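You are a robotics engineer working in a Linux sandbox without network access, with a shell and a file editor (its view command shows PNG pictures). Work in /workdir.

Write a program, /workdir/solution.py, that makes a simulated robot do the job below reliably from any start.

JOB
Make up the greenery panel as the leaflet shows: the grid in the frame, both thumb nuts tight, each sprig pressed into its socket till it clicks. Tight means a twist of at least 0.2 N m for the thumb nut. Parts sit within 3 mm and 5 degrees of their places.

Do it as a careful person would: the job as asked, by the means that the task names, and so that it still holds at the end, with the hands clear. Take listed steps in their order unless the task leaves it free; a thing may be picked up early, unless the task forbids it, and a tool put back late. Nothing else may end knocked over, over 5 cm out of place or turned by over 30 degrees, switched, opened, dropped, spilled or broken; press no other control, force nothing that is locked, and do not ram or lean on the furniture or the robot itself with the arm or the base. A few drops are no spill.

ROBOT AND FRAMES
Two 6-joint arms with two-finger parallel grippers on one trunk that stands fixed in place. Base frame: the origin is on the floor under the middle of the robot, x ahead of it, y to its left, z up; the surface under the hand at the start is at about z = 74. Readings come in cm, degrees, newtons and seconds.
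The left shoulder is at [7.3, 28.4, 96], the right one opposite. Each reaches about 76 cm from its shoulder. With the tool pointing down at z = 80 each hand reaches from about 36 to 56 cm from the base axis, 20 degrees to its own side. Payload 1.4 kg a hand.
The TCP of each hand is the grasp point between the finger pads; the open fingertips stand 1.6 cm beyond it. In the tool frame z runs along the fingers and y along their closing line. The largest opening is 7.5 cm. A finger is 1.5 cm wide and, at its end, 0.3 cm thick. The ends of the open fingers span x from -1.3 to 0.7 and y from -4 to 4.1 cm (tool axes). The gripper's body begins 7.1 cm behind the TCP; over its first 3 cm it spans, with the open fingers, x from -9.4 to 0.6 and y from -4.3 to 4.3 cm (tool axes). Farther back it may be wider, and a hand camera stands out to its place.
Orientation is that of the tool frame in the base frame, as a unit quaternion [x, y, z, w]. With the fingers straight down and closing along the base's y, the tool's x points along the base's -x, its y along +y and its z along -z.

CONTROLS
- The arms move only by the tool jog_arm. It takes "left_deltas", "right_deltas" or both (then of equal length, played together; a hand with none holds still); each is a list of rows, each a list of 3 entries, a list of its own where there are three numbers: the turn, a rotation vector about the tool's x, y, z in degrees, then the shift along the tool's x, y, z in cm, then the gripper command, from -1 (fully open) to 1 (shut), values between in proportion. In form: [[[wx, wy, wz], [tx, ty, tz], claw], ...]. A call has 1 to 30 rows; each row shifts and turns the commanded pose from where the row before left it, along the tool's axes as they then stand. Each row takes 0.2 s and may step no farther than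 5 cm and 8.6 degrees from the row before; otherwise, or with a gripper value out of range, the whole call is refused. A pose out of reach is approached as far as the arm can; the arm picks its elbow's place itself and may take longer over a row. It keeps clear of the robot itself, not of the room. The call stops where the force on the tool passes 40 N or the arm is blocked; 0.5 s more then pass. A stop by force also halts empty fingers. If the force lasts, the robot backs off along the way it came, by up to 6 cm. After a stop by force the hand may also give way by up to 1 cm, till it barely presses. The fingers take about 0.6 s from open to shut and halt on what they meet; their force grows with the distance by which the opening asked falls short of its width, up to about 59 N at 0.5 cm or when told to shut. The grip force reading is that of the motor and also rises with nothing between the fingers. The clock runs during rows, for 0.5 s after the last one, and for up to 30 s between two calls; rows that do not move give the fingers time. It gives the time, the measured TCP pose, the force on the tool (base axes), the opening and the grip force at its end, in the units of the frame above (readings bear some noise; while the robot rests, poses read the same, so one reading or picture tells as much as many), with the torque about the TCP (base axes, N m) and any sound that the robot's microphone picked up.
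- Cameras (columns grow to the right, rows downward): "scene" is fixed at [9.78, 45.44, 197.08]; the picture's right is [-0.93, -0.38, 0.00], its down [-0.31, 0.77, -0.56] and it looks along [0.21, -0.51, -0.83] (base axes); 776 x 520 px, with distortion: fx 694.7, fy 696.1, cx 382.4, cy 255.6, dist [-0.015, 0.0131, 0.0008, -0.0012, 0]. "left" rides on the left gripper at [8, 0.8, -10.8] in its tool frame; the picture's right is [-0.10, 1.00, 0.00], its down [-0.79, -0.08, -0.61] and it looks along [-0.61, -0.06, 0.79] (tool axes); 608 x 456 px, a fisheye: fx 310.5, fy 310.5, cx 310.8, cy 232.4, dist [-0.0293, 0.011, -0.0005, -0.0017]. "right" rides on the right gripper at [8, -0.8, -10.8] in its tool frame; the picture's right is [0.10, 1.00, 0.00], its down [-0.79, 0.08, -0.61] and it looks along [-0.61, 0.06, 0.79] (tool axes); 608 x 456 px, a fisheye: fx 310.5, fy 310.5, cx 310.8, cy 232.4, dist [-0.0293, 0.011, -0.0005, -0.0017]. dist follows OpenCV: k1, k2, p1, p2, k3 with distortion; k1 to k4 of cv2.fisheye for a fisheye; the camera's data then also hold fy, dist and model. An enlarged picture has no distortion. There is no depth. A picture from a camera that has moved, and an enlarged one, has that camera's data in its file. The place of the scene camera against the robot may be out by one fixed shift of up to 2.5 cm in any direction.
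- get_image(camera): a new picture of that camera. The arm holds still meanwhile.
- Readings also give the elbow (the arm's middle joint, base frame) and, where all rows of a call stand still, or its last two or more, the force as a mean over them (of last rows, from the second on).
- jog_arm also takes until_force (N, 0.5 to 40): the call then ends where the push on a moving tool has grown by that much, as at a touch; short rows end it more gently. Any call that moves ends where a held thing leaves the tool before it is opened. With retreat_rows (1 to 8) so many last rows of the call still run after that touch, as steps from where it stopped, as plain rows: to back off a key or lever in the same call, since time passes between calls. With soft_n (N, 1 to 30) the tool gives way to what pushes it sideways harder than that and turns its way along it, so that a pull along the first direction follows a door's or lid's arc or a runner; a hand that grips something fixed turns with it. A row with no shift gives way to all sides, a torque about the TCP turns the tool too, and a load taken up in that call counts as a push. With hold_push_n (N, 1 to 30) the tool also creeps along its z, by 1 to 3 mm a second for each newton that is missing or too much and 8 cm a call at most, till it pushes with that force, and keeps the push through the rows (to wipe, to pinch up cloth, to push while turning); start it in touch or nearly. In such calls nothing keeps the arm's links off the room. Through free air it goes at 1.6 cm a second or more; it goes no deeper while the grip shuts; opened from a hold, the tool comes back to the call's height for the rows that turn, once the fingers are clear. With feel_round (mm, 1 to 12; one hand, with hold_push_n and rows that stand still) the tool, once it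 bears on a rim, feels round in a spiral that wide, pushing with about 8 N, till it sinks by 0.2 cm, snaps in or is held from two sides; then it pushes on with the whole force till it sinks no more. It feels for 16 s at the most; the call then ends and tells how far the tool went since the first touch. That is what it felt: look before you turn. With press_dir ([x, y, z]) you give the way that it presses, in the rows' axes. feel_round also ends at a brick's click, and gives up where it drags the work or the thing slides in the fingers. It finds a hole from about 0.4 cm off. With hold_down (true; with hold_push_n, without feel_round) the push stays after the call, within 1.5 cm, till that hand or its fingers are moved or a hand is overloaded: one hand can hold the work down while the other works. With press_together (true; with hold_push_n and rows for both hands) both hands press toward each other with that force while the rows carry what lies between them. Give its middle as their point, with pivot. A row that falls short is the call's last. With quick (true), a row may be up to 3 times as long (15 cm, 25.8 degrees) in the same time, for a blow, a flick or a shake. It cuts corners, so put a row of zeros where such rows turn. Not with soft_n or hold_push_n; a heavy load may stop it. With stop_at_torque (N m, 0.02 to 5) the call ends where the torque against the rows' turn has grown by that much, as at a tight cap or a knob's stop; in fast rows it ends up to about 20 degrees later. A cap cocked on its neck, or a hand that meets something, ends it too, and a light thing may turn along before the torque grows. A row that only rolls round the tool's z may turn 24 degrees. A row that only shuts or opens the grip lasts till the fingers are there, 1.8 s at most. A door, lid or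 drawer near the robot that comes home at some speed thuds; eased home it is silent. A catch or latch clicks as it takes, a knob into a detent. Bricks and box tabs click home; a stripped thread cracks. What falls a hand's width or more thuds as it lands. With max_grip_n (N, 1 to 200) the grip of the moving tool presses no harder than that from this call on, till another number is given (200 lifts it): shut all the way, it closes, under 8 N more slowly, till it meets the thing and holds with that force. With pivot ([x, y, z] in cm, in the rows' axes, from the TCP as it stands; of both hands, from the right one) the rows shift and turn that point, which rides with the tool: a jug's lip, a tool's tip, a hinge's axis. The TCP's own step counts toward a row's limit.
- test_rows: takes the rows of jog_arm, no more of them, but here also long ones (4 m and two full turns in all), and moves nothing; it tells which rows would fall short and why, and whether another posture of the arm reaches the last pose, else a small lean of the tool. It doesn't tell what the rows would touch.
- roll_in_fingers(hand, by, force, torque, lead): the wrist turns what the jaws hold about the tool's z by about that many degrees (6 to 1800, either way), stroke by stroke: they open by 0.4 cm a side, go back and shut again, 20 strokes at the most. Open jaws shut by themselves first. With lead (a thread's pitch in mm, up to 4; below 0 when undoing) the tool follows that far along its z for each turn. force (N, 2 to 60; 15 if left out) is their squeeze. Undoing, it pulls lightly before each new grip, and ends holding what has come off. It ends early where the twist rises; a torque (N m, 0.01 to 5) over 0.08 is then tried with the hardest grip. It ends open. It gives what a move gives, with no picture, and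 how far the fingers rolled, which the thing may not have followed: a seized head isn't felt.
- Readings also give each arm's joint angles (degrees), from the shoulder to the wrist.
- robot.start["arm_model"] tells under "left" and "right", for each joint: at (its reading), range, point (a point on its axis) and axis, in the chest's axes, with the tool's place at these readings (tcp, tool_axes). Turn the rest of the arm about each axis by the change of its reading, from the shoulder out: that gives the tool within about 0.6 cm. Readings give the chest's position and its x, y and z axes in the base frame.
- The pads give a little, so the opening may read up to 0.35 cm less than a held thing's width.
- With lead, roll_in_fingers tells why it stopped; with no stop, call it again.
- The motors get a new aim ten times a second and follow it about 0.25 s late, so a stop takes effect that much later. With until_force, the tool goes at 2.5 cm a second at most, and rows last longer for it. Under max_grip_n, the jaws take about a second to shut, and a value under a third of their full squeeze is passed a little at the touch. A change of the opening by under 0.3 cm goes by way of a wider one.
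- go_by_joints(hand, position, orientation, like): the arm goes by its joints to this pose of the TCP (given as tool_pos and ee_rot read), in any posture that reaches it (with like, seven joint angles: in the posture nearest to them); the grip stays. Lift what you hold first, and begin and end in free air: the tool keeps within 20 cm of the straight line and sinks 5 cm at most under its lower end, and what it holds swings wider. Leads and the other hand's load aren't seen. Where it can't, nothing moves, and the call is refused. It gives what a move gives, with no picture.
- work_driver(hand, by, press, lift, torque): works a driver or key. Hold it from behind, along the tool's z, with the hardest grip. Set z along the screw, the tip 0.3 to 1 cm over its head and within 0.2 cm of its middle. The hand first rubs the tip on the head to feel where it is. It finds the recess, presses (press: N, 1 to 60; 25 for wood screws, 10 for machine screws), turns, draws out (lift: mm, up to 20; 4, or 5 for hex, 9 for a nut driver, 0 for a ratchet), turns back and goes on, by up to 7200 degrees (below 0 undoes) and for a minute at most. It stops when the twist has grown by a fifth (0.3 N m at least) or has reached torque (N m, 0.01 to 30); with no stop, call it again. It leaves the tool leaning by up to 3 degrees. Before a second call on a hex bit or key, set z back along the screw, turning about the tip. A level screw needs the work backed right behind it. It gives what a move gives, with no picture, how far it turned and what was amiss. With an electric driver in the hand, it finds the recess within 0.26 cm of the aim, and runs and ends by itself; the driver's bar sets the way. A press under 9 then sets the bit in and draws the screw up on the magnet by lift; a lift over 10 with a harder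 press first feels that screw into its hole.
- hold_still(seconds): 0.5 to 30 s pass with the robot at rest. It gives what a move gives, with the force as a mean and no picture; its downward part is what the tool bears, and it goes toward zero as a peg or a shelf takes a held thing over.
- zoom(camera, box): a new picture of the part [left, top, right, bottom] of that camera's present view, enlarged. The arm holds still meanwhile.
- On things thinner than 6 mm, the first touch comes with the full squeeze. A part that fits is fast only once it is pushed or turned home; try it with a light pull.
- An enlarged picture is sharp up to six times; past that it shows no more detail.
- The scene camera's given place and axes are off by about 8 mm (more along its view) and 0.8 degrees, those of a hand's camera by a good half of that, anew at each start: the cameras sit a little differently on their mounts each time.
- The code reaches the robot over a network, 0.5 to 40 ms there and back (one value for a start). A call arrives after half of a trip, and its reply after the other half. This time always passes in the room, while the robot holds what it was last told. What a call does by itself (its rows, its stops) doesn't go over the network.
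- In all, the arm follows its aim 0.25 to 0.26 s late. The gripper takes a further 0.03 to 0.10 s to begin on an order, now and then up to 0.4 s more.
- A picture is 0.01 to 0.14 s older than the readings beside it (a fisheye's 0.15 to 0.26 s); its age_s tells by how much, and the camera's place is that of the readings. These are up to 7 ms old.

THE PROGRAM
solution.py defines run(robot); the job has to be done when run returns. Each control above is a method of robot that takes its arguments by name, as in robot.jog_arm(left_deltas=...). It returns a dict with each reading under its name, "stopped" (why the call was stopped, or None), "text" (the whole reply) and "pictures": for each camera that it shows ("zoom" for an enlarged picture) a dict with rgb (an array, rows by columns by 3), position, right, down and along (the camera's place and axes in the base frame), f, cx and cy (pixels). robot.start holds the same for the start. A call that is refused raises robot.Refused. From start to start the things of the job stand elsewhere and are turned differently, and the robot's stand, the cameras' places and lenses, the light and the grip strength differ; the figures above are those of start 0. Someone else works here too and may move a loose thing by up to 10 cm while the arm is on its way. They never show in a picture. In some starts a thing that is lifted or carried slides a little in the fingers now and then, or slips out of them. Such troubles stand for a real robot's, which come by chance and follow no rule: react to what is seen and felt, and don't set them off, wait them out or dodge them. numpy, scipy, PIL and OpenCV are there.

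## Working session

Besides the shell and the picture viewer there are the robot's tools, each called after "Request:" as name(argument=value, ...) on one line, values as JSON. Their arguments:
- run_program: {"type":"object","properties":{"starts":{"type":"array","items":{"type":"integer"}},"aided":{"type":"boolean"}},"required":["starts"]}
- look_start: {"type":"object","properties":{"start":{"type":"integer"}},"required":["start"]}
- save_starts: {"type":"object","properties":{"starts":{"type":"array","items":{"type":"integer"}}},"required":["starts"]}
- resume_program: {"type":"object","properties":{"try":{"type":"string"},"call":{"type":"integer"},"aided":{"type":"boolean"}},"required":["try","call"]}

Start 0 reads:
time_s: 0.0
left_tool_pos: [27.24, -1.82, 95.8]
left_ee_rot: [0.002, 1.0, -0.004, -0.001]
left_wrist_force: [0.6, 0.2, 0.4]
left_moment: [0.0, 0.01, -0.02]
left_finger_gap: 7.5
left_grasp_force: 0.1
left_joint angles: [51.0, 30.9, 0.0, 70.1, 78.7, 89.7, 50.8]
left_elbow: [15.79, 17.9, 118.61]
right_tool_pos: [15.87, -53.9, 97.97]
right_ee_rot: [0.003, 1.0, -0.003, -0.001]
right_wrist_force: [-0.4, 0.2, 0.2]
right_moment: [-0.02, 0.01, 0.0]
right_finger_gap: 7.5
right_grasp_force: 0.0
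right_joint angles: [-59.0, 1.1, 0.0, 103.6, 75.0, 90.3, -58.8]
right_elbow: [7.29, -32.19, 122.39]
chest position: [-0.02, -0.0, 96.01]
chest axes: [[1.0, 0.0, 0.0], [0.0, 1.0, 0.0], [0.0, 0.0, 1.0]]
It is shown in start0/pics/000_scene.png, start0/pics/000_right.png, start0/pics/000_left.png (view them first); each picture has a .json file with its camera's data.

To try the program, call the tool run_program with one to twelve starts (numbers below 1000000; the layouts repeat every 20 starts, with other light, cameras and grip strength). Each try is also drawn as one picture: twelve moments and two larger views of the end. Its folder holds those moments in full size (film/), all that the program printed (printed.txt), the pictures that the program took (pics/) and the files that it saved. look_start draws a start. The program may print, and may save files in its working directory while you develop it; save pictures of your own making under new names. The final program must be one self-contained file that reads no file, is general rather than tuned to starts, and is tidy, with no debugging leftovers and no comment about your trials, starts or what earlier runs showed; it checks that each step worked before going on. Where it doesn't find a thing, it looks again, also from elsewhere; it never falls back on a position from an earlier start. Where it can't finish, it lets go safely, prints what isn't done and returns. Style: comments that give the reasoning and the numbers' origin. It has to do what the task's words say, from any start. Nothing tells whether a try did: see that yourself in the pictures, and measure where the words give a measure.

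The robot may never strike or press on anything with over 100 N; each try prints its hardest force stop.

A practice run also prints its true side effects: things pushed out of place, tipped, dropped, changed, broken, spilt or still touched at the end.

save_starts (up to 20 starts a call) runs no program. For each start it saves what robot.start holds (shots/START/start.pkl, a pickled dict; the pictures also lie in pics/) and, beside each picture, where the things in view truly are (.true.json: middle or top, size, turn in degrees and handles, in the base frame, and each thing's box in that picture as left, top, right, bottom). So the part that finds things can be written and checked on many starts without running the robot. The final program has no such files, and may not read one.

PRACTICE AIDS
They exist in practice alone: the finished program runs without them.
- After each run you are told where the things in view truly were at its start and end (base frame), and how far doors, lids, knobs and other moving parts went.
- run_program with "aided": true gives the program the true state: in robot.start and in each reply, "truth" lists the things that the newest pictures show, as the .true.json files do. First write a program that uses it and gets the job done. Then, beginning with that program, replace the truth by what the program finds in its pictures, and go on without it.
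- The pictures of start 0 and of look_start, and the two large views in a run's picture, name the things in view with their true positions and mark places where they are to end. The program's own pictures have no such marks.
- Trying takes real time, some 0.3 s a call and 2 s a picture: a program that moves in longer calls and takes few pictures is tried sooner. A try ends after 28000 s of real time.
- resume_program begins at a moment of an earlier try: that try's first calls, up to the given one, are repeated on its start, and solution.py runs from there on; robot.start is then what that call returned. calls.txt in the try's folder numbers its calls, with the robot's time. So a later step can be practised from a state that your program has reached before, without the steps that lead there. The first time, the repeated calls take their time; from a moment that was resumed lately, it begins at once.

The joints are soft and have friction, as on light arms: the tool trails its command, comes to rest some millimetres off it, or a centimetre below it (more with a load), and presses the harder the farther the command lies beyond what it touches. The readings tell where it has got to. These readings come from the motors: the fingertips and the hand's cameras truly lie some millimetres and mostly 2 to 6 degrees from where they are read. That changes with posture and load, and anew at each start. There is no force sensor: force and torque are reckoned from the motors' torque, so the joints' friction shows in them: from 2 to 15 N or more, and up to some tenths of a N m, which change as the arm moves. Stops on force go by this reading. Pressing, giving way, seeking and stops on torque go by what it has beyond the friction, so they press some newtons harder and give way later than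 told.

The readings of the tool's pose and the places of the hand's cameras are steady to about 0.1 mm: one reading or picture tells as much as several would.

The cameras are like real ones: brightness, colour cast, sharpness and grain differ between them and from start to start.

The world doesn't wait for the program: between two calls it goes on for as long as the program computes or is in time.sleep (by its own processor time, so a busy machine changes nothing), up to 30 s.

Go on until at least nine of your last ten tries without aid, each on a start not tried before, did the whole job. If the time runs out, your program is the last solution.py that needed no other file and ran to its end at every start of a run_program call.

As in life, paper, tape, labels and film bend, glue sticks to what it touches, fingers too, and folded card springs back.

```bash
cd /workdir && ls -laR . | head -50 && cat start0/pics/*.json && nproc && free -g && python3 -V
```

```text
.:
total 16
drwxr-xr-x  4 agent agent 4096 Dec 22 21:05 .
drwxr-xr-x 22 root  root  4096 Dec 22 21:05 ..
drwxr-xr-x  2 agent agent 4096 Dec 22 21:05 pics
drwxr-xr-x  3 agent agent 4096 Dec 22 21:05 start0

./pics:
total 8
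drwxr-xr-x 2 agent agent 4096 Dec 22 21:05 .
drwxr-xr-x 4 agent agent 4096 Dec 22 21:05 ..

./start0:
total 12
drwxr-xr-x 3 agent agent 4096 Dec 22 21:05 .
drwxr-xr-x 4 agent agent 4096 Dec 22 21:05 ..
drwxr-xr-x 2 agent agent 4096 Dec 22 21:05 pics

./start0/pics:
total 1372
drwxr-xr-x 2 agent agent   4096 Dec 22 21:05 .
drwxr-xr-x 3 agent agent   4096 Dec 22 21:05 ..
-rw-r--r-- 1 agent agent    275 Jan  1  1970 000_left.json
-rw-r--r-- 1 agent agent 428198 Jan  1  1970 000_left.png
-rw-r--r-- 1 agent agent    271 Jan  1  1970 000_right.json
-rw-r--r-- 1 agent agent 379572 Jan  1  1970 000_right.png
-rw-r--r-- 1 agent agent    273 Jan  1  1970 000_scene.json
-rw-r--r-- 1 agent agent 570623 Jan  1  1970 000_scene.png
{"position": [19.19, -0.87, 106.57], "right": [0.1022, 0.9947, -0.0072], "down": [0.7878, -0.0765, 0.6113], "along": [0.6074, -0.0682, -0.7914], "f": 310.5, "cx": 310.8, "cy": 232.4, "fy": 310.5, "dist": [-0.0293, 0.011, -0.0005, -0.0017], "model": "fisheye", "age_s": 0.216}{"position": [7.9, -54.5, 108.79], "right": [-0.0922, 0.9958, -0.0062], "down": [0.7883, 0.0768, 0.6105], "along": [0.6083, 0.0514, -0.792], "f": 310.5, "cx": 310.8, "cy": 232.4, "fy": 310.5, "dist": [-0.0293, 0.011, -0.0005, -0.0017], "model": "fisheye", "age_s": 0.217}{"position": [9.78, 45.44, 197.08], "right": [-0.9254, -0.379, 0.0], "down": [-0.3149, 0.7689, -0.5564], "along": [0.2109, -0.5149, -0.8309], "f": 694.7, "cx": 382.4, "cy": 255.6, "fy": 696.1, "dist": [-0.015, 0.0131, 0.0008, -0.0012, 0], "model": "radial", "age_s": 0.076}2
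               total        used        free      shared  buff/cache   available
Mem:               3           0           3           0           0           3
Swap:              0           0           0
Python 3.13.15
```

View /workdir/start0/pics/000_scene.png

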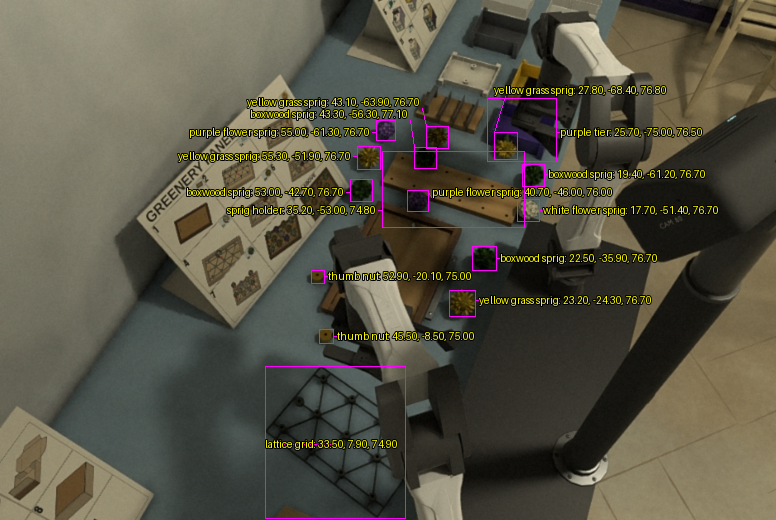

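View /workdir/start0/pics/000_right.png

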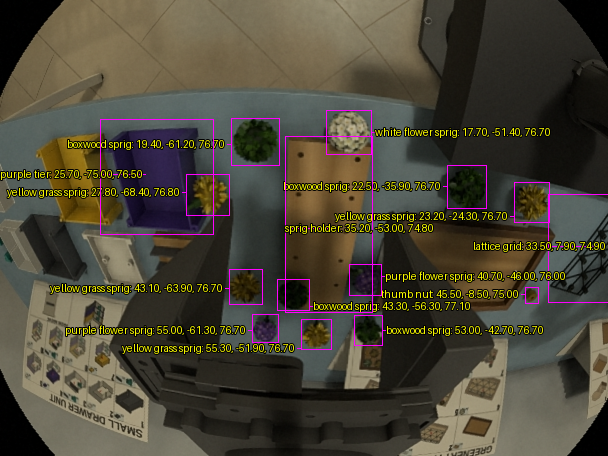

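View /workdir/start0/pics/000_left.png

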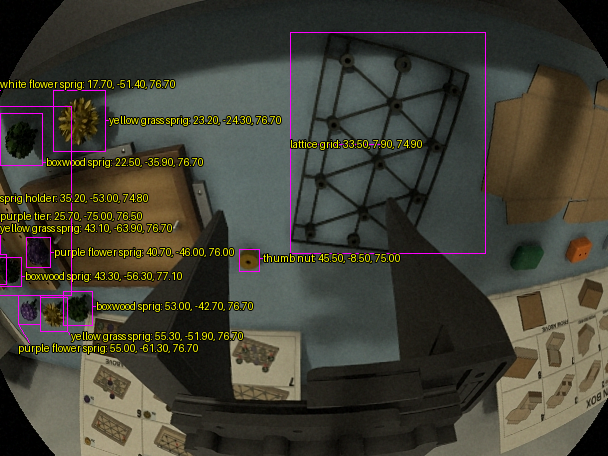

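Request:
save_starts(starts=[0,1,2,3,4,5,6,7,8,9,10,11,12,13,14,15,16,17,18,19])

```text
shots/0: start.pkl, pics/000_scene.true.json, pics/000_right.true.json, pics/000_left.true.json
shots/1: start.pkl, pics/000_scene.true.json, pics/000_right.true.json, pics/000_left.true.json
shots/2: start.pkl, pics/000_scene.true.json, pics/000_right.true.json, pics/000_left.true.json
shots/3: start.pkl, pics/000_scene.true.json, pics/000_right.true.json, pics/000_left.true.json
shots/4: start.pkl, pics/000_scene.true.json, pics/000_right.true.json, pics/000_left.true.json
shots/5: start.pkl, pics/000_scene.true.json, pics/000_right.true.json, pics/000_left.true.json
shots/6: start.pkl, pics/000_scene.true.json, pics/000_right.true.json, pics/000_left.true.json
shots/7: start.pkl, pics/000_scene.true.json, pics/000_right.true.json, pics/000_left.true.json
shots/8: start.pkl, pics/000_scene.true.json, pics/000_right.true.json, pics/000_left.true.json
shots/9: start.pkl, pics/000_scene.true.json, pics/000_right.true.json, pics/000_left.true.json
shots/10: start.pkl, pics/000_scene.true.json, pics/000_right.true.json, pics/000_left.true.json
shots/11: start.pkl, pics/000_scene.true.json, pics/000_right.true.json, pics/000_left.true.json
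shots/12: start.pkl, pics/000_scene.true.json, pics/000_right.true.json, pics/000_left.true.json
shots/13: start.pkl, pics/000_scene.true.json, pics/000_right.true.json, pics/000_left.true.json
shots/14: start.pkl, pics/000_scene.true.json, pics/000_right.true.json, pics/000_left.true.json
shots/15: start.pkl, pics/000_scene.true.json, pics/000_right.true.json, pics/000_left.true.json
shots/16: start.pkl, pics/000_scene.true.json, pics/000_right.true.json, pics/000_left.true.json
shots/17: start.pkl, pics/000_scene.true.json, pics/000_right.true.json, pics/000_left.true.json
shots/18: start.pkl, pics/000_scene.true.json, pics/000_right.true.json, pics/000_left.true.json
shots/19: start.pkl, pics/000_scene.true.json, pics/000_right.true.json, pics/000_left.true.json
```

```bash
cd /workdir && ls -la shots/0 shots/0/pics && cat shots/0/pics/000_scene.true.json && echo && cat shots/0/pics/000_left.true.json | head -c 1500; python3 -c "
import pickle
d=pickle.load(open('shots/0/start.pkl','rb'))
for k,v in d.items():
    if k!='pictures': print(k, v)
for k,v in d['pictures'].items():
    print(k,{a:b for a,b in v.items() if a!='rgb'})
"; pip list 2>/dev/null; which gcc g++ cc
```

```text
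shots/0:
total 2824
drwxr-xr-x  3 agent agent    4096 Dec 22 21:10 .
drwxr-xr-x 22 agent agent    4096 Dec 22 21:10 ..
drwxr-xr-x  2 agent agent    4096 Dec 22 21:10 pics
-rw-r--r--  1 agent agent 2879010 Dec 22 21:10 start.pkl

shots/0/pics:
total 1368
drwxr-xr-x 2 agent agent   4096 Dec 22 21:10 .
drwxr-xr-x 3 agent agent   4096 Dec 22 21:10 ..
-rw-r--r-- 1 agent agent    275 Jan  1  1970 000_left.json
-rw-r--r-- 1 agent agent 427589 Jan  1  1970 000_left.png
-rw-r--r-- 1 agent agent   2588 Jan  1  1970 000_left.true.json
-rw-r--r-- 1 agent agent    271 Jan  1  1970 000_right.json
-rw-r--r-- 1 agent agent 367905 Jan  1  1970 000_right.png
-rw-r--r-- 1 agent agent   2665 Jan  1  1970 000_right.true.json
-rw-r--r-- 1 agent agent    273 Jan  1  1970 000_scene.json
-rw-r--r-- 1 agent agent 567496 Jan  1  1970 000_scene.png
-rw-r--r-- 1 agent agent   2693 Jan  1  1970 000_scene.true.json
{"time_s": 0.0, "things": [{"name": "lattice grid", "centre": [33.5, 7.9, 74.9], "size": [25.5, 16.1, 1.8], "yaw": 166.0, "tilt": 0, "foot_top_z": [74.0, 75.8], "box": [265, 366, 405, 518]}, {"name": "thumb nut", "centre": [52.9, -20.1, 75.0], "size": [2.5, 2.5, 2.0], "yaw": -101.0, "tilt": 0, "foot_top_z": [74.0, 76.0], "box": [311, 270, 324, 283]}, {"name": "thumb nut", "centre": [45.5, -8.5, 75.0], "size": [2.5, 2.5, 2.0], "yaw": -46.0, "tilt": 0, "foot_top_z": [74.0, 76.0], "box": [319, 329, 333, 343]}, {"name": "boxwood sprig", "centre": [19.4, -61.2, 76.7], "size": [4.3, 4.3, 5.5], "yaw": 84.0, "tilt": 0, "foot_top_z": [74.0, 79.5], "box": [522, 164, 544, 186]}, {"name": "purple flower sprig", "centre": [40.7, -46.0, 76.0], "size": [4.3, 4.3, 5.5], "yaw": -112.0, "tilt": 48, "foot_top_z": [72.2, 79.8], "box": [407, 190, 428, 211]}, {"name": "yellow grass sprig", "centre": [23.2, -24.3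, 76.7], "size": [4.3, 4.3, 5.5], "yaw": 147.0, "tilt": 0, "foot_top_z": [74.0, 79.5], "box": [449, 290, 475, 316]}, {"name": "boxwood sprig", "centre": [43.3, -56.3, 77.1], "size": [4.3, 4.3, 5.5], "yaw": -90.0, "tilt": 0, "foot_top_z": [74.4, 79.9], "box": [414, 147, 436, 168]}, {"name": "yellow grass sprig", "centre": [43.1, -63.9, 76.7], "size": [4.3, 4.3, 5.5], "yaw": 93.0, "tilt": 0, "foot_top_z": [74.0, 79.5], "box": [426, 126, 448, 148]}, {"name": "white flower sprig", "centre": [17.7, -51.4, 76.7], "size": [4.3, 4.3, 5.5], "yaw": -16.0, "tilt": 0, "foot_top_z": [74.0, 79.5], "box": [517, 199, 539, 221]}, {"name": "yellow grass sprig", "centre": [55.3, -51.9, 76.7], "size": [4.3, 4.3, 5.5], "yaw": 165.0, "tilt": 0, "foot_top_z": [74.0, 79.5], "box": [357, 146, 380, 169]}, {"name": "boxwood sprig", "centre": [22.5, -35.9, 76.7], "size": [4.3, 4.3, 5.5], "yaw": 11.0, "tilt": 0, "foot_top_z": [74.0, 79.5], "box": [472, 246, 496, 270]}, {"name": "yellow grass sprig", "centre": [27.8, -68.4, 76.8], "size": [4.3, 4.3, 5.5], "yaw": 0.0, "tilt": 140, "foot_top_z": [73.0, 80.6], "box": [494, 132, 517, 159]}, {"name": "purple flower sprig", "centre": [55.0, -61.3, 76.7], "size": [4.3, 4.3, 5.5], "yaw": 136.0, "tilt": 0, "foot_top_z": [74.0, 79.5], "box": [376, 120, 395, 140]}, {"name": "boxwood sprig", "centre": [53.0, -42.7, 76.7], "size": [4.3, 4.3, 5.5], "yaw": -97.0, "tilt": 0, "foot_top_z": [74.0, 79.5], "box": [350, 179, 372, 201]}, {"name": "sprig holder", "centre": [35.2, -53.0, 74.8], "size": [9.6, 30.4, 1.6], "yaw": -90.0, "tilt": 0, "foot_top_z": [74.0, 75.6], "box": [382, 151, 524, 227]}, {"name": "purple tier", "centre": [25.7, -75.0, 76.5], "size": [11.6, 13.0, 5.0], "yaw": -90.0, "tilt": 0, "foot_top_z": [74.0, 79.0], "box": [487, 98, 556, 161]}]}
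{"time_s": 0.0, "things": [{"name": "lattice grid", "centre": [33.5, 7.9, 74.9], "size": [25.5, 16.1, 1.8], "yaw": 166.0, "tilt": 0, "foot_top_z": [74.0, 75.8], "box": [290, 32, 485, 253]}, {"name": "thumb nut", "centre": [52.9, -20.1, 75.0], "size": [2.5, 2.5, 2.0], "yaw": -101.0, "tilt": 0, "foot_top_z": [74.0, 76.0]}, {"name": "thumb nut", "centre": [45.5, -8.5, 75.0], "size": [2.5, 2.5, 2.0], "yaw": -46.0, "tilt": 0, "foot_top_z": [74.0, 76.0], "box": [239, 249, 259, 271]}, {"name": "boxwood sprig", "centre": [19.4, -61.2, 76.7], "size": [4.3, 4.3, 5.5], "yaw": 84.0, "tilt": 0, "foot_top_z": [74.0, 79.5]}, {"name": "purple flower sprig", "centre": [40.7, -46.0, 76.0], "size": [4.3, 4.3, 5.5], "yaw": -112.0, "tilt": 48, "foot_top_z": [72.2, 79.8], "box": [26, 237, 50, 267]}, {"name": "yellow grass sprig", "centre": [23.2, -24.3, 76.7], "size": [4.3, 4.3, 5.5], "yaw": 147.0, "tilt": 0, "foot_top_z": [74.0, 79.5], "box": [53, 90, 105, 151]}, {"name": "boxwood sprig", "centre": [43.3, -56.3, 77.1], "size": [4.3, 4.3, 5.5], "yaw": -90.0, "tilt": 0, "foot_top_z": [74.4, 79.9], "box": [-2, 257, 21, 286]}, {"name": "yellow grass sprig", "centre": [43.1, -63.9, 76.7], "size": [4.3, 4.3, 5.5], "yaw": 93.0, "tilt": 0, "foot_top_z": [74.0, 79.5], "box": [-17, 254, 6, 284]}, {"name": "white flower sprig", "centre": [17.7, -51.4, 76.7], "size": [4.3, 4.3, 5.5], "yaw": -16.0, "tilt": 0, "foot_top_z": [74.0, 79.5], "box": [-22, 126, -20, 131]}, {"name": "yellow grass sprig", "centre": [5stopped None
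text time_s: 0.0
left_tool_pos: [27.24, -1.82, 95.8]
left_ee_rot: [0.002, 1.0, -0.004, -0.001]
left_wrist_force: [0.6, 0.2, 0.4]
left_moment: [0.0, 0.01, -0.02]
left_finger_gap: 7.5
left_grasp_force: 0.1
left_joint angles: [51.0, 30.9, 0.0, 70.1, 78.7, 89.7, 50.8]
left_elbow: [15.79, 17.9, 118.61]
right_tool_pos: [15.87, -53.9, 97.97]
right_ee_rot: [0.003, 1.0, -0.003, -0.001]
right_wrist_force: [-0.4, 0.2, 0.2]
right_moment: [-0.02, 0.01, 0.0]
right_finger_gap: 7.5
right_grasp_force: 0.0
right_joint angles: [-59.0, 1.1, 0.0, 103.6, 75.0, 90.3, -58.8]
right_elbow: [7.29, -32.19, 122.39]
chest position: [-0.02, -0.0, 96.01]
chest axes: [[1.0, 0.0, 0.0], [0.0, 1.0, 0.0], [0.0, 0.0, 1.0]]
time_s 0.0
left_tool_pos [27.24, -1.82, 95.8]
left_ee_rot [0.002, 1.0, -0.004, -0.001]
left_wrist_force [0.6, 0.2, 0.4]
left_moment [0.0, 0.01, -0.02]
left_finger_gap 7.5
left_grasp_force 0.1
left_joint angles [51.0, 30.9, 0.0, 70.1, 78.7, 89.7, 50.8]
left_elbow [15.79, 17.9, 118.61]
right_tool_pos [15.87, -53.9, 97.97]
right_ee_rot [0.003, 1.0, -0.003, -0.001]
right_wrist_force [-0.4, 0.2, 0.2]
right_moment [-0.02, 0.01, 0.0]
right_finger_gap 7.5
right_grasp_force 0.0
right_joint angles [-59.0, 1.1, 0.0, 103.6, 75.0, 90.3, -58.8]
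right_elbow [7.29, -32.19, 122.39]
chest position [-0.02, -0.0, 96.01]
chest axes [[1.0, 0.0, 0.0], [0.0, 1.0, 0.0], [0.0, 0.0, 1.0]]
arm_model {'left': {'at': [51.04, 30.93, 0.0, 70.14, 78.65, 89.66, 50.81], 'range': [[-148.0, 173.0], [-88.0, 118.0], [0.0, 0.0], [2.0, 175.0], [-88.0, 88.0], [2.0, 178.0], [-118.0, 118.0]], 'point': [[6.0, 30.0, -4.09], [7.26, 28.44, 0.0], [7.26, 28.44, 0.0], [15.79, 17.89, 22.65], [31.63, -1.7, 23.83], [34.14, -4.8, 16.45], [31.65, -1.75, 12.9]], 'axis': [[0.0, 0.0, -1.0], [0.7776, 0.6287, 0.0], [0.0, 0.0, 0.0], [0.7776, 0.6287, 0.0], [0.7776, 0.6287, 0.0], [0.6287, -0.7776, 0.0048], [0.0016, 0.0075, 1.0]], 'slides': [False, False, False, False, False, False, False], 'tcp': [27.23, -1.83, -0.19], 'tool_axes': [[-1.0, 0.0041, 0.0015], [0.0041, 1.0, -0.0075], [-0.0016, -0.0075, -1.0]]}, 'right': {'at': [-59.02, 1.11, 0.0, 103.57, 75.02, 90.26, -58.76], 'range': [[-148.0, 173.0], [-88.0, 118.0], [0.0, 0.0], [2.0, 175.0], [-88.0, 88.0], [2.0, 178.0], [-118.0, 118.0]], 'point': [[6.0, -30.0, -4.09], [7.03, -31.71, 0.0], [7.03, -31.71, 0.0], [7.3, -32.15, 26.4], [20.28, -53.78, 25.99], [22.33, -57.2, 18.61], [20.29, -53.84, 15.06]], 'axis': [[0.0, 0.0, 1.0], [0.8574, 0.5147, 0.0], [0.0, 0.0, 0.0], [0.8574, 0.5147, 0.0], [0.8574, 0.5147, 0.0], [-0.5147, 0.8574, -0.0053], [-0.0011, -0.0068, -1.0]], 'slides': [False, False, False, False, False, False, False], 'tcp': [15.88, -53.9, 1.97], 'tool_axes': [[-1.0, 0.0047, 0.0011], [0.0046, 1.0, -0.0068], [-0.0011, -0.0068, -1.0]]}}
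scene {'position': array([  9.78,  45.44, 197.08]), 'right': array([-0.9254, -0.379 ,  0.    ]), 'down': array([-0.3149,  0.7689, -0.5564]), 'along': array([ 0.2109, -0.5149, -0.8309]), 'f': 694.7, 'cx': 382.4, 'cy': 255.6, 'fy': 696.1, 'dist': array([-0.015 ,  0.0131,  0.0008, -0.0012,  0.    ]), 'model': 'radial', 'age_s': 0.076}
right {'position': array([  7.9 , -54.5 , 108.79]), 'right': array([-0.0922,  0.9958, -0.0062]), 'down': array([0.7883, 0.0768, 0.6105]), 'along': array([ 0.6083,  0.0514, -0.792 ]), 'f': 310.5, 'cx': 310.8, 'cy': 232.4, 'fy': 310.5, 'dist': array([-0.0293,  0.011 , -0.0005, -0.0017]), 'model': 'fisheye', 'age_s': 0.217}
left {'position': array([ 19.19,  -0.87, 106.57]), 'right': array([ 0.1022,  0.9947, -0.0072]), 'down': array([ 0.7878, -0.0765,  0.6113]), 'along': array([ 0.6074, -0.0682, -0.7914]), 'f': 310.5, 'cx': 310.8, 'cy': 232.4, 'fy': 310.5, 'dist': array([-0.0293,  0.011 , -0.0005, -0.0017]), 'model': 'fisheye', 'age_s': 0.216}which: no gcc in (/usr/local/sbin:/usr/local/bin:/usr/sbin:/usr/bin:/sbin:/bin)
which: no g++ in (/usr/local/sbin:/usr/local/bin:/usr/sbin:/usr/bin:/sbin:/bin)
which: no cc in (/usr/local/sbin:/usr/local/bin:/usr/sbin:/usr/bin:/sbin:/bin)
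```

```bash
cd /workdir && mkdir -p view dev && python3 -c "
import cv2, numpy as np, scipy
print(cv2.__version__, np.__version__, scipy.__version__)
for k in range(5):
    ims=[cv2.imread(f'shots/{i}/pics/000_scene.png') for i in range(4*k,4*k+4)]
    print([im.shape for im in ims])
    ims=[cv2.putText(cv2.resize(im,(776,520)),str(4*k+j),(10,30),0,1,(0,255,255),2) for j,im in enumerate(ims)]
    cv2.imwrite(f'view/scenes{k}.png',np.vstack([np.hstack(ims[:2]),np.hstack(ims[2:])]))
"; python3 -c "
import pkgutil
print([m.name for m in pkgutil.iter_modules() if not m.name.startswith('_')][-60:])"
```

```text
4.12.0 2.3.5 1.16.1
[(520, 776, 3), (520, 776, 3), (520, 776, 3), (520, 776, 3)]
[(520, 776, 3), (520, 776, 3), (520, 776, 3), (520, 776, 3)]
[(520, 776, 3), (520, 776, 3), (520, 776, 3), (520, 776, 3)]
[(520, 776, 3), (520, 776, 3), (520, 776, 3), (520, 776, 3)]
[(520, 776, 3), (520, 776, 3), (520, 776, 3), (520, 776, 3)]
['this', 'threading', 'timeit', 'tkinter', 'token', 'tokenize', 'tomllib', 'trace', 'traceback', 'tracemalloc', 'tty', 'turtle', 'turtledemo', 'types', 'typing', 'unittest', 'urllib', 'uuid', 'venv', 'warnings', 'wave', 'weakref', 'webbrowser', 'wsgiref', 'xml', 'xmlrpc', 'zipapp', 'zipfile', 'zipimport', 'zoneinfo', 'array', 'binascii', 'cmath', 'fcntl', 'grp', 'math', 'mmap', 'pyexpat', 'readline', 'resource', 'select', 'syslog', 'termios', 'unicodedata', 'xxlimited', 'xxlimited_35', 'xxsubtype', 'zlib', 'OpenGL', 'PIL', 'absl', 'etils', 'fsspec', 'glfw', 'importlib_resources', 'mujoco', 'numpy', 'scipy', 'typing_extensions', 'zipp']
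```

View /workdir/view/scenes0.png

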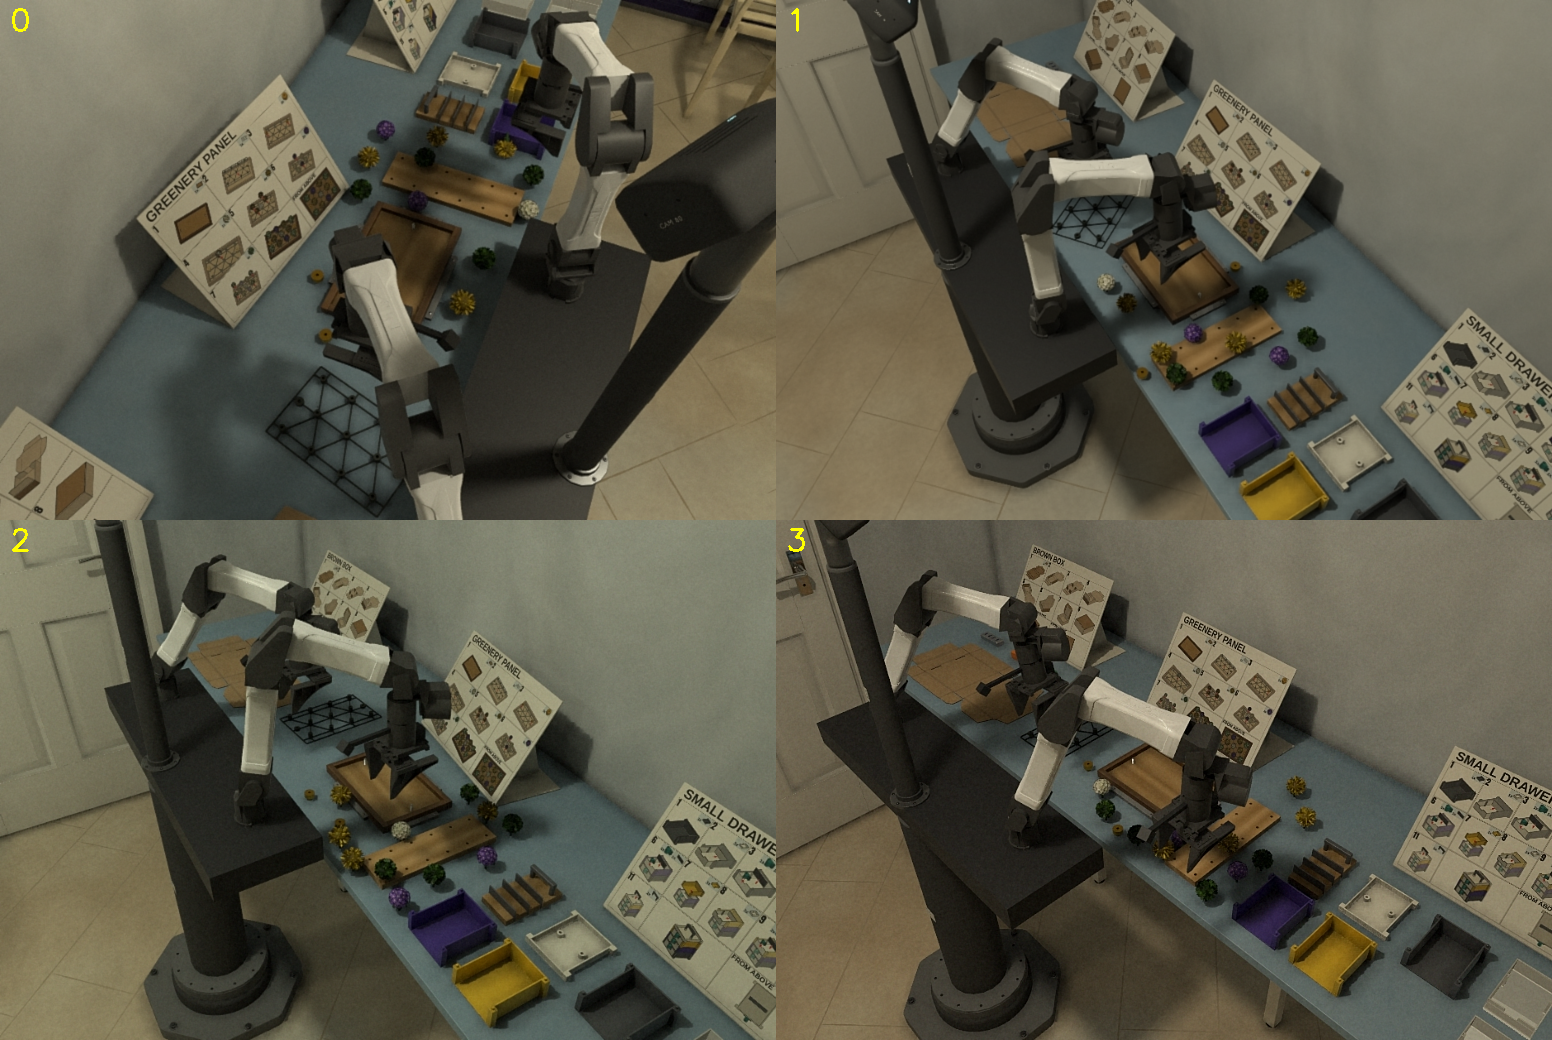

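View /workdir/view/scenes1.png

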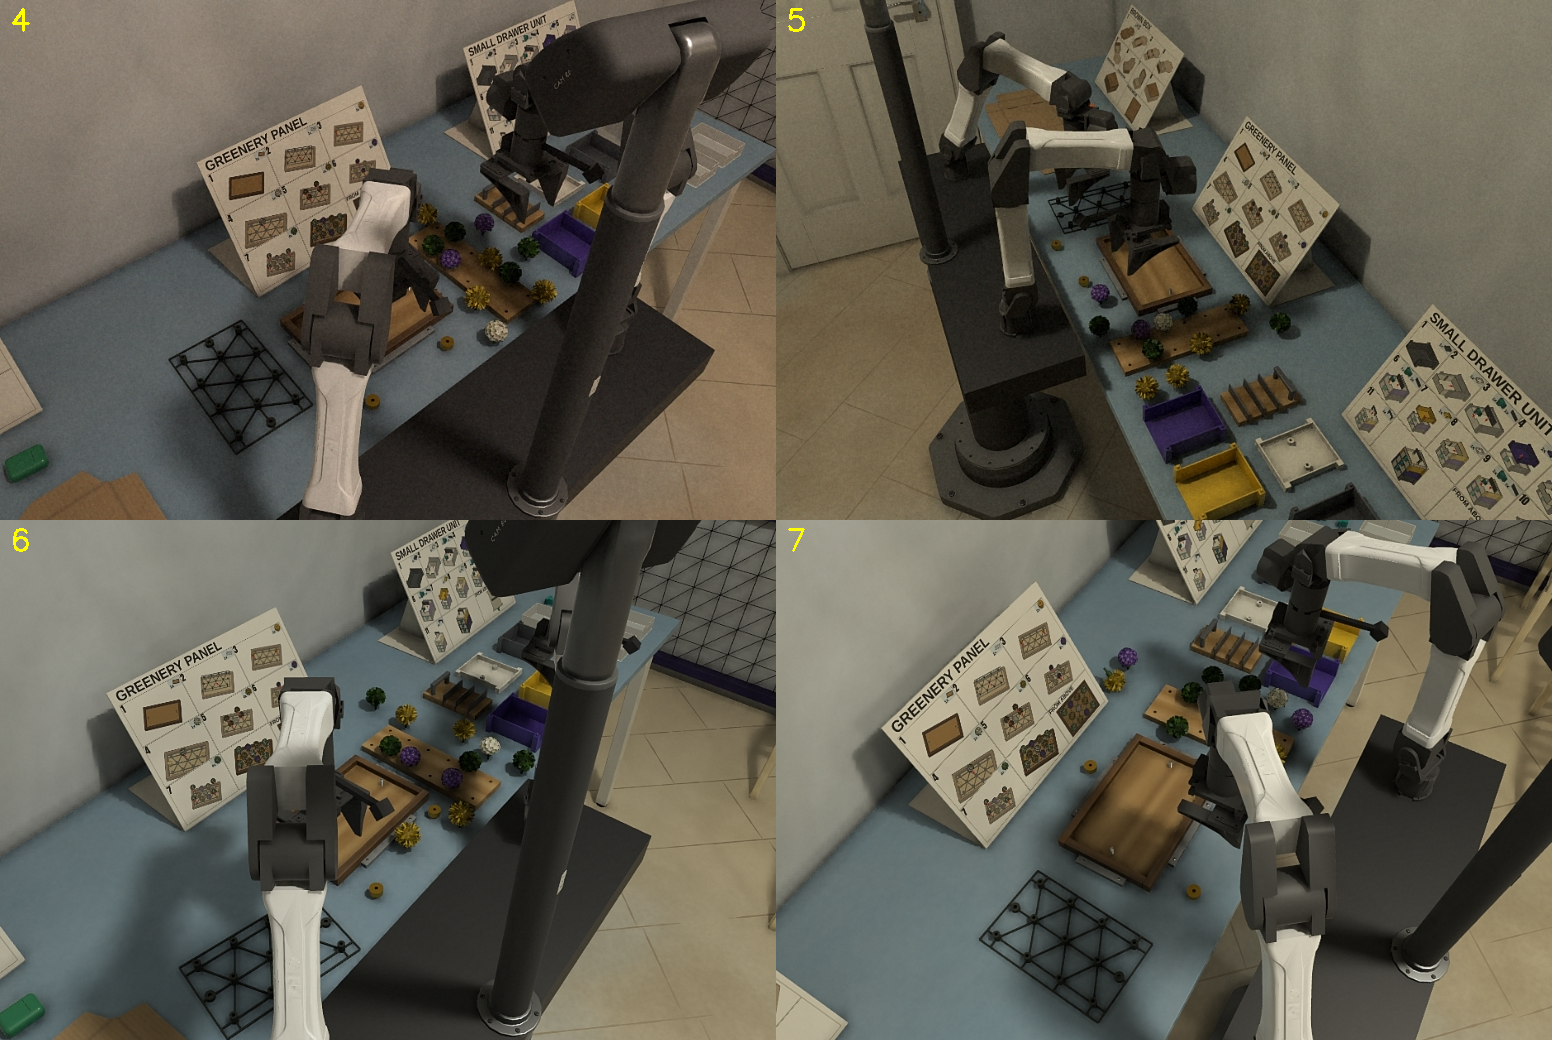

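View /workdir/view/scenes3.png

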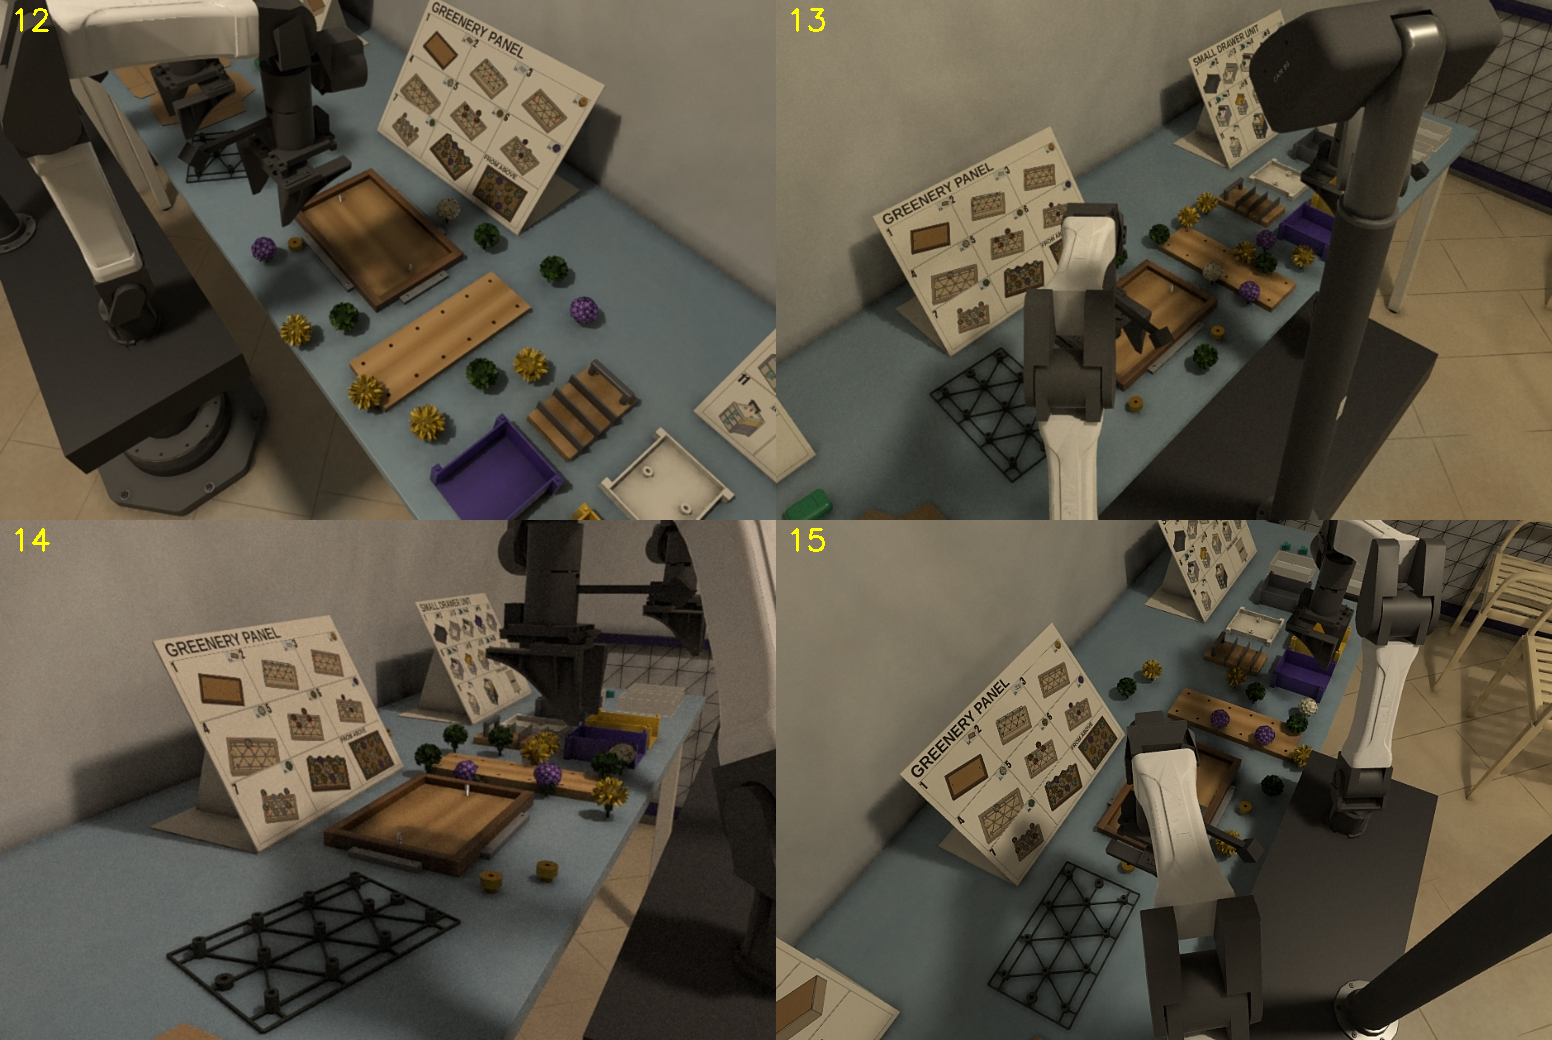

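```bash
cd /workdir && cat > dev/lay.py <<'E'
import json,pickle,numpy as np
for s in range(20):
    th={}
    for c in ['scene','left','right']:
        for t in json.load(open(f'shots/{s}/pics/000_{c}.true.json'))['things']:
            th[(t['name'],tuple(t.get('centre',t.get('top',[]))))]=t
    d=pickle.load(open(f'shots/{s}/start.pkl','rb'))
    print('==',s,'cam',d['pictures']['scene']['position'],'L',d['left_tool_pos'],'R',d['right_tool_pos'], d['chest position'])
    o=[]
    for (n,c),t in sorted(th.items()):
        if 'sprig' in n or 'nut' in n or 'grid' in n or 'frame' in n:
            o.append(f"{n[:3] if 'holder' not in n else 'HOLD'}({c[0]:.0f},{c[1]:.0f},{c[2]}"+(f" y{t['yaw']:.0f}" if 'grid' in n or 'frame' in n or 'holder' in n else '')+(f" T{t['tilt']}" if t['tilt'] else '')+')')
    print(' '.join(o))
E
python3 dev/lay.py
```

```text
== 0 cam [  9.78  45.44 197.08] L [27.24, -1.82, 95.8] R [15.87, -53.9, 97.97] [-0.02, -0.0, 96.01]
box(19,-61,76.7) box(22,-36,76.7) box(43,-56,77.1) box(53,-43,76.7) lat(34,8,74.9 y166) pur(41,-46,76.0 T48) pur(55,-61,76.7) HOLD(35,-53,74.8 y-90) thu(46,-8,75.0) thu(53,-20,75.0) whi(18,-51,76.7) yel(23,-24,76.7) yel(28,-68,76.8 T140) yel(43,-64,76.7) yel(55,-52,76.7)
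== 1 cam [ -17.83 -120.05  212.46] L [27.41, -1.46, 95.78] R [28.71, -37.7, 100.06] [-0.0, 0.0, 96.01]
box(27,-51,77.1) box(34,-58,76.7) box(56,-43,76.7) box(58,-58,76.7) lat(37,7,74.9 y-143) pur(36,-43,76.8 T38) pur(49,-59,76.7) HOLD(40,-48,74.8 y-90) thu(21,-46,75.0) thu(57,-31,75.0) wal(44,-23,75.3 y-90) whi(26,-20,76.7) yel(27,-45,77.1) yel(27,-28,76.7) yel(43,-51,77.1) yel(65,-46,76.7)
== 2 cam [ -30.02 -143.05  181.54] L [27.06, -4.47, 95.8] R [29.64, -44.99, 95.75] [-0.0, 0.0, 96.0]
box(27,-51,77.1) box(35,-58,76.7) box(58,-38,76.7) box(60,-53,76.7) lat(48,14,74.9 y4) pur(25,-59,76.7) pur(48,-59,76.7) HOLD(40,-48,74.8 y-90) thu(26,-17,75.0) thu(27,-30,75.0) whi(36,-42,76.7) yel(22,-45,76.7) yel(24,-37,76.7) yel(31,-24,76.7) yel(58,-46,76.7)
== 3 cam [ -46.43 -127.9   191.86] L [27.09, -3.11, 95.83] R [18.61, -62.97, 95.79] [0.01, -0.01, 95.98]
box(29,-62,76.7) box(30,-40,76.7) box(30,-28,76.7) box(44,-65,76.7) lat(48,7,74.9 y1) pur(38,-47,76.2 T91) pur(38,-63,76.7) HOLD(45,-53,74.8 y-90) thu(29,-34,75.0) thu(40,-10,75.0) whi(35,-21,76.7) yel(31,-47,76.7) yel(42,-56,77.1) yel(62,-63,76.7) yel(70,-55,76.7)
== 4 cam [-26.76  50.64 182.54] L [27.31, -0.44, 95.8] R [27.5, -34.19, 100.21] [-0.0, -0.0, 96.01]
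box(32,-36,77.1) box(35,-45,76.7) box(48,-36,77.1) box(48,-30,77.1) lat(48,20,74.9 y-2) pur(43,-30,77.1) pur(46,-44,76.7) HOLD(40,-33,74.8 y-90) thu(28,4,75.0) thu(29,-15,75.0) wal(44,-8,75.3 y-90) whi(24,-23,76.7) yel(24,-38,76.7) yel(32,-26,76.7) yel(38,-36,77.1) yel(57,-36,76.7)
== 5 cam [  -6.64 -133.22  193.88] L [27.24, -1.44, 95.81] R [28.3, -34.89, 100.76] [-0.02, 0.01, 96.0]
box(24,-30,76.7) box(32,-41,77.1) box(45,-32,76.7) box(62,-45,76.7) lat(41,16,74.9 y-1) pur(28,-20,76.7) pur(32,-35,77.1) HOLD(40,-38,74.8 y-90) thu(24,4,75.0) thu(26,-12,75.0) wal(44,-13,75.3 y-90) whi(38,-35,77.1) yel(27,-50,76.7) yel(34,-50,76.7) yel(43,-44,76.7) yel(56,-36,76.7)
== 6 cam [-22.13  51.57 174.87] L [27.25, -3.58, 95.79] R [18.75, -62.74, 95.73] [0.01, -0.01, 96.0]
box(23,-56,76.7) box(32,-49,77.1) box(48,-42,77.1) box(62,-55,76.7) lat(33,10,74.9 y77) pur(32,-42,77.1) pur(43,-42,77.1) thu(28,-11,75.0) thu(31,-34,75.0) whi(32,-56,76.7) yel(25,-35,76.7) yel(30,-24,76.7) yel(39,-58,76.7) yel(52,-54,76.7)
== 7 cam [ 11.5   52.23 189.48] L [27.2, -2.21, 95.79] R [30.44, -38.08, 95.79] [-0.0, -0.0, 95.99]
box(44,-45,76.7) box(52,-43,76.7) box(52,-27,76.7) box(53,-36,77.1) lat(47,22,74.9 y-4) pur(30,-42,76.7) pur(71,-39,76.7) HOLD(45,-33,74.8 y-90) thu(32,3,75.0) thu(63,-11,75.0) whi(37,-44,76.7) yel(32,-30,77.1) yel(33,-22,76.7) yel(48,-36,77.1) yel(71,-33,76.7 T135)
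== 8 cam [  3.03 -75.31 150.4 ] L [27.23, -2.61, 95.78] R [30.31, -34.59, 95.74] [0.0, 0.01, 96.01]
box(29,-51,76.7) box(36,-52,76.7) box(61,-55,76.7) box(63,-24,76.7) lat(48,14,74.9 y156) pur(44,-55,76.7) pur(48,-40,77.1) HOLD(45,-43,74.8 y-90) thu(28,-7,75.0) thu(32,-16,75.0) wal(49,-18,75.3 y-90) whi(33,-31,76.8 T136) yel(26,-42,76.7) yel(30,-28,76.7) yel(53,-55,76.7) yel(65,-43,76.7)
== 9 cam [  5.52 -69.07 188.42] L [27.38, 1.88, 95.77] R [26.85, -28.9, 101.98] [-0.01, -0.0, 96.0]
box(23,-39,76.7) box(32,-31,77.1) box(33,-38,76.7) box(51,-34,76.7) lat(39,24,74.9 y7) pur(34,-22,76.7) pur(46,-22,76.7) HOLD(40,-28,74.8 y-90) thu(24,-4,75.0) thu(31,-10,75.0) wal(44,-3,75.3 y-90) whi(42,-39,76.7) yel(25,-28,76.6 T22) yel(43,-31,77.1) yel(54,-25,77.1) yel(66,-25,76.7)
== 10 cam [-30.82 -82.32 219.27] L [27.14, -2.85, 95.85] R [27.84, -27.98, 95.75] [0.01, 0.0, 96.02]
box(28,-31,76.7) box(37,-36,77.1) box(53,-36,77.1) box(65,-34,76.7) lat(44,23,74.9 y128) pur(32,-23,76.7) pur(55,-44,76.7) HOLD(45,-33,74.8 y-90) thu(31,1,75.0) thu(36,-14,75.0) wal(49,-8,75.3 y-90) whi(42,-30,77.1) yel(42,-36,77.1) yel(43,-45,76.7) yel(51,-26,76.0 T48) yel(59,-30,77.1)
== 11 cam [  18.02 -104.24  138.9 ] L [27.02, -4.65, 95.81] R [15.9, -53.89, 99.73] [0.0, 0.01, 96.01]
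box(32,-59,76.7) box(39,-46,76.2 T90) box(47,-64,76.7) box(53,-56,77.1) lat(46,4,74.9 y134) pur(30,-28,76.7) pur(62,-67,76.7) thu(25,-14,75.0) thu(63,-43,75.0) wal(49,-28,75.3 y-90) whi(54,-65,76.7) yel(32,-41,76.7) yel(33,-20,76.7) yel(42,-56,77.1) yel(65,-57,76.7)
== 12 cam [  7.59 -86.82 154.84] L [27.25, -2.11, 95.83] R [28.61, -34.01, 100.28] [-0.0, -0.01, 96.01]
box(34,-42,76.7) box(44,-63,76.7) box(64,-43,76.7) box(68,-55,76.7) lat(42,9,74.9 y-29) pur(30,-21,76.7) pur(66,-64,76.7) HOLD(45,-53,74.8 y-90) thu(36,-22,75.0) thu(42,-10,75.0) wal(49,-28,75.3 y-90) whi(63,-33,76.7) yel(26,-40,76.7) yel(29,-55,76.7) yel(33,-64,76.7) yel(51,-66,76.7)
== 13 cam [-22.84  49.5  177.99] L [27.23, -0.82, 95.8] R [15.81, -53.83, 99.48] [-0.0, 0.0, 95.97]
box(26,-23,76.7) box(32,-51,77.1) box(56,-44,76.7) box(58,-33,76.7) lat(48,8,74.9 y-5) pur(30,-42,76.7) pur(37,-58,76.7) HOLD(40,-48,74.8 y-90) thu(29,-31,75.0) thu(30,-7,75.0) whi(39,-42,76.7) yel(28,-59,76.7) yel(38,-51,77.1) yel(55,-61,76.7) yel(55,-54,76.7)
== 14 cam [  7.81  77.18 113.48] L [27.42, 0.36, 95.81] R [22.39, -60.92, 95.72] [0.01, -0.01, 95.98]
box(32,-36,77.1) box(53,-45,76.7) box(60,-27,76.7) box(61,-42,76.7) lat(46,26,74.9 y-106) pur(39,-27,76.7) pur(52,-27,75.7 T57) thu(30,2,75.0) thu(35,8,75.0) whi(31,-45,76.7) yel(28,-23,76.7) yel(44,-45,76.7) yel(44,-39,76.7) yel(74,-34,76.7)
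== 15 cam [ 15.74  26.88 164.35] L [26.95, -4.78, 95.78] R [18.68, -62.48, 95.81] [-0.01, 0.0, 96.0]
box(21,-38,76.7) box(22,-56,77.1) box(34,-62,76.7) box(62,-50,76.7) lat(42,7,74.9 y-88) pur(27,-50,77.1) pur(38,-50,77.1) HOLD(35,-53,74.8 y-90) thu(24,-32,75.0) thu(39,-9,75.0) whi(21,-63,76.7) yel(18,-48,76.7) yel(24,-21,76.7) yel(40,-65,76.7) yel(60,-58,76.7)
== 16 cam [ 12.96  22.98 184.7 ] L [26.93, 4.32, 98.36] R [27.9, -57.34, 95.82] [0.01, -0.01, 96.01]
box(37,-30,77.1) box(44,-37,76.7) box(54,-31,77.1) box(54,-24,77.1) lat(53,33,74.9 y76) pur(43,-24,77.1) pur(63,-7,76.7) thu(31,-14,75.0) thu(32,13,75.0) whi(36,-19,76.8 T136) yel(36,-38,76.7) yel(53,-39,76.7) yel(59,-24,77.1) yel(68,-34,76.7)
== 17 cam [ 17.45 -67.27 155.29] L [27.4, -1.2, 95.79] R [26.28, -33.48, 95.73] [0.01, 0.01, 96.02]
box(25,-47,76.7) box(48,-41,77.1) box(48,-35,77.1) box(65,-40,76.7) lat(41,22,74.9 y-13) pur(56,-33,76.7) pur(58,-40,76.7) HOLD(40,-38,74.8 y-90) thu(29,-6,75.0) thu(58,-1,75.0) wal(44,-13,75.3 y-90) whi(40,-31,76.7) yel(25,-31,76.7) yel(28,-21,76.7) yel(34,-47,76.7) yel(52,-49,76.7)
== 18 cam [-36.83  91.13 199.29] L [27.2, -2.15, 95.85] R [15.79, -54.35, 98.24] [0.01, 0.01, 96.01]
box(27,-51,77.1) box(37,-42,76.7) box(48,-45,77.1) box(61,-58,76.7) lat(41,12,74.9 y137) pur(30,-31,76.7) pur(34,-59,76.7) thu(24,-27,75.0) thu(29,-9,75.0) wal(44,-23,75.3 y-90) whi(23,-58,76.7) yel(27,-39,76.7) yel(29,-20,76.7) yel(47,-59,76.7) yel(56,-47,76.7)
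== 19 cam [ 37.79 -60.22 163.41] L [33.55, 21.05, 97.96] R [28.02, -43.36, 98.08] [-0.01, -0.0, 96.0]
box(42,-16,76.7) box(52,-14,77.1) box(67,-8,76.7) box(73,-2,76.7) lat(22,49,74.9 y40) pur(32,-0,76.7) pur(55,-1,77.1) thu(24,4,75.0) thu(56,-18,75.0) wal(40,15,75.3 y-45) whi(74,13,76.7) yel(36,-11,76.7) yel(40,-2,76.7 T180) yel(60,-6,77.1) yel(61,-14,76.7)
```

```bash
cd /workdir && cat > solution.py <<'E'
import numpy as np, json
def run(robot):
    tr=robot.start.get('truth')
    print(type(tr), str(tr)[:3000])
    print([a for a in dir(robot) if not a.startswith('_')])
    sc=robot.start['pictures']['scene']
    if abs(sc['position'][2]-113.48)<1:
        boxes=[[150,90,410,335],[150,100,290,220],[260,90,400,210],[190,200,320,330],[290,190,410,290],[160,340,465,515],[170,400,300,500],[320,345,430,425],[320,240,540,360],[375,295,425,335],[470,325,570,385],[580,250,640,305],[520,210,580,280],[405,200,475,260]]
    else:
        boxes=[[375,0,610,235],[460,150,545,230],[415,120,495,190],[375,95,445,160],[440,85,510,150],[490,125,570,185],[510,75,600,140],[460,45,535,105],[385,55,455,125],[410,15,480,80],[290,160,470,320],[240,225,320,275],[270,295,370,355],[340,365,450,450]]
    for b in boxes:
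        r=robot.zoom(camera='scene',box=b)
        p=r['pictures']['zoom']
        print(p['rgb'].shape,{k:v for k,v in p.items() if k!='rgb'})
    print(r['text'])
E
```

```text
(no output)
```

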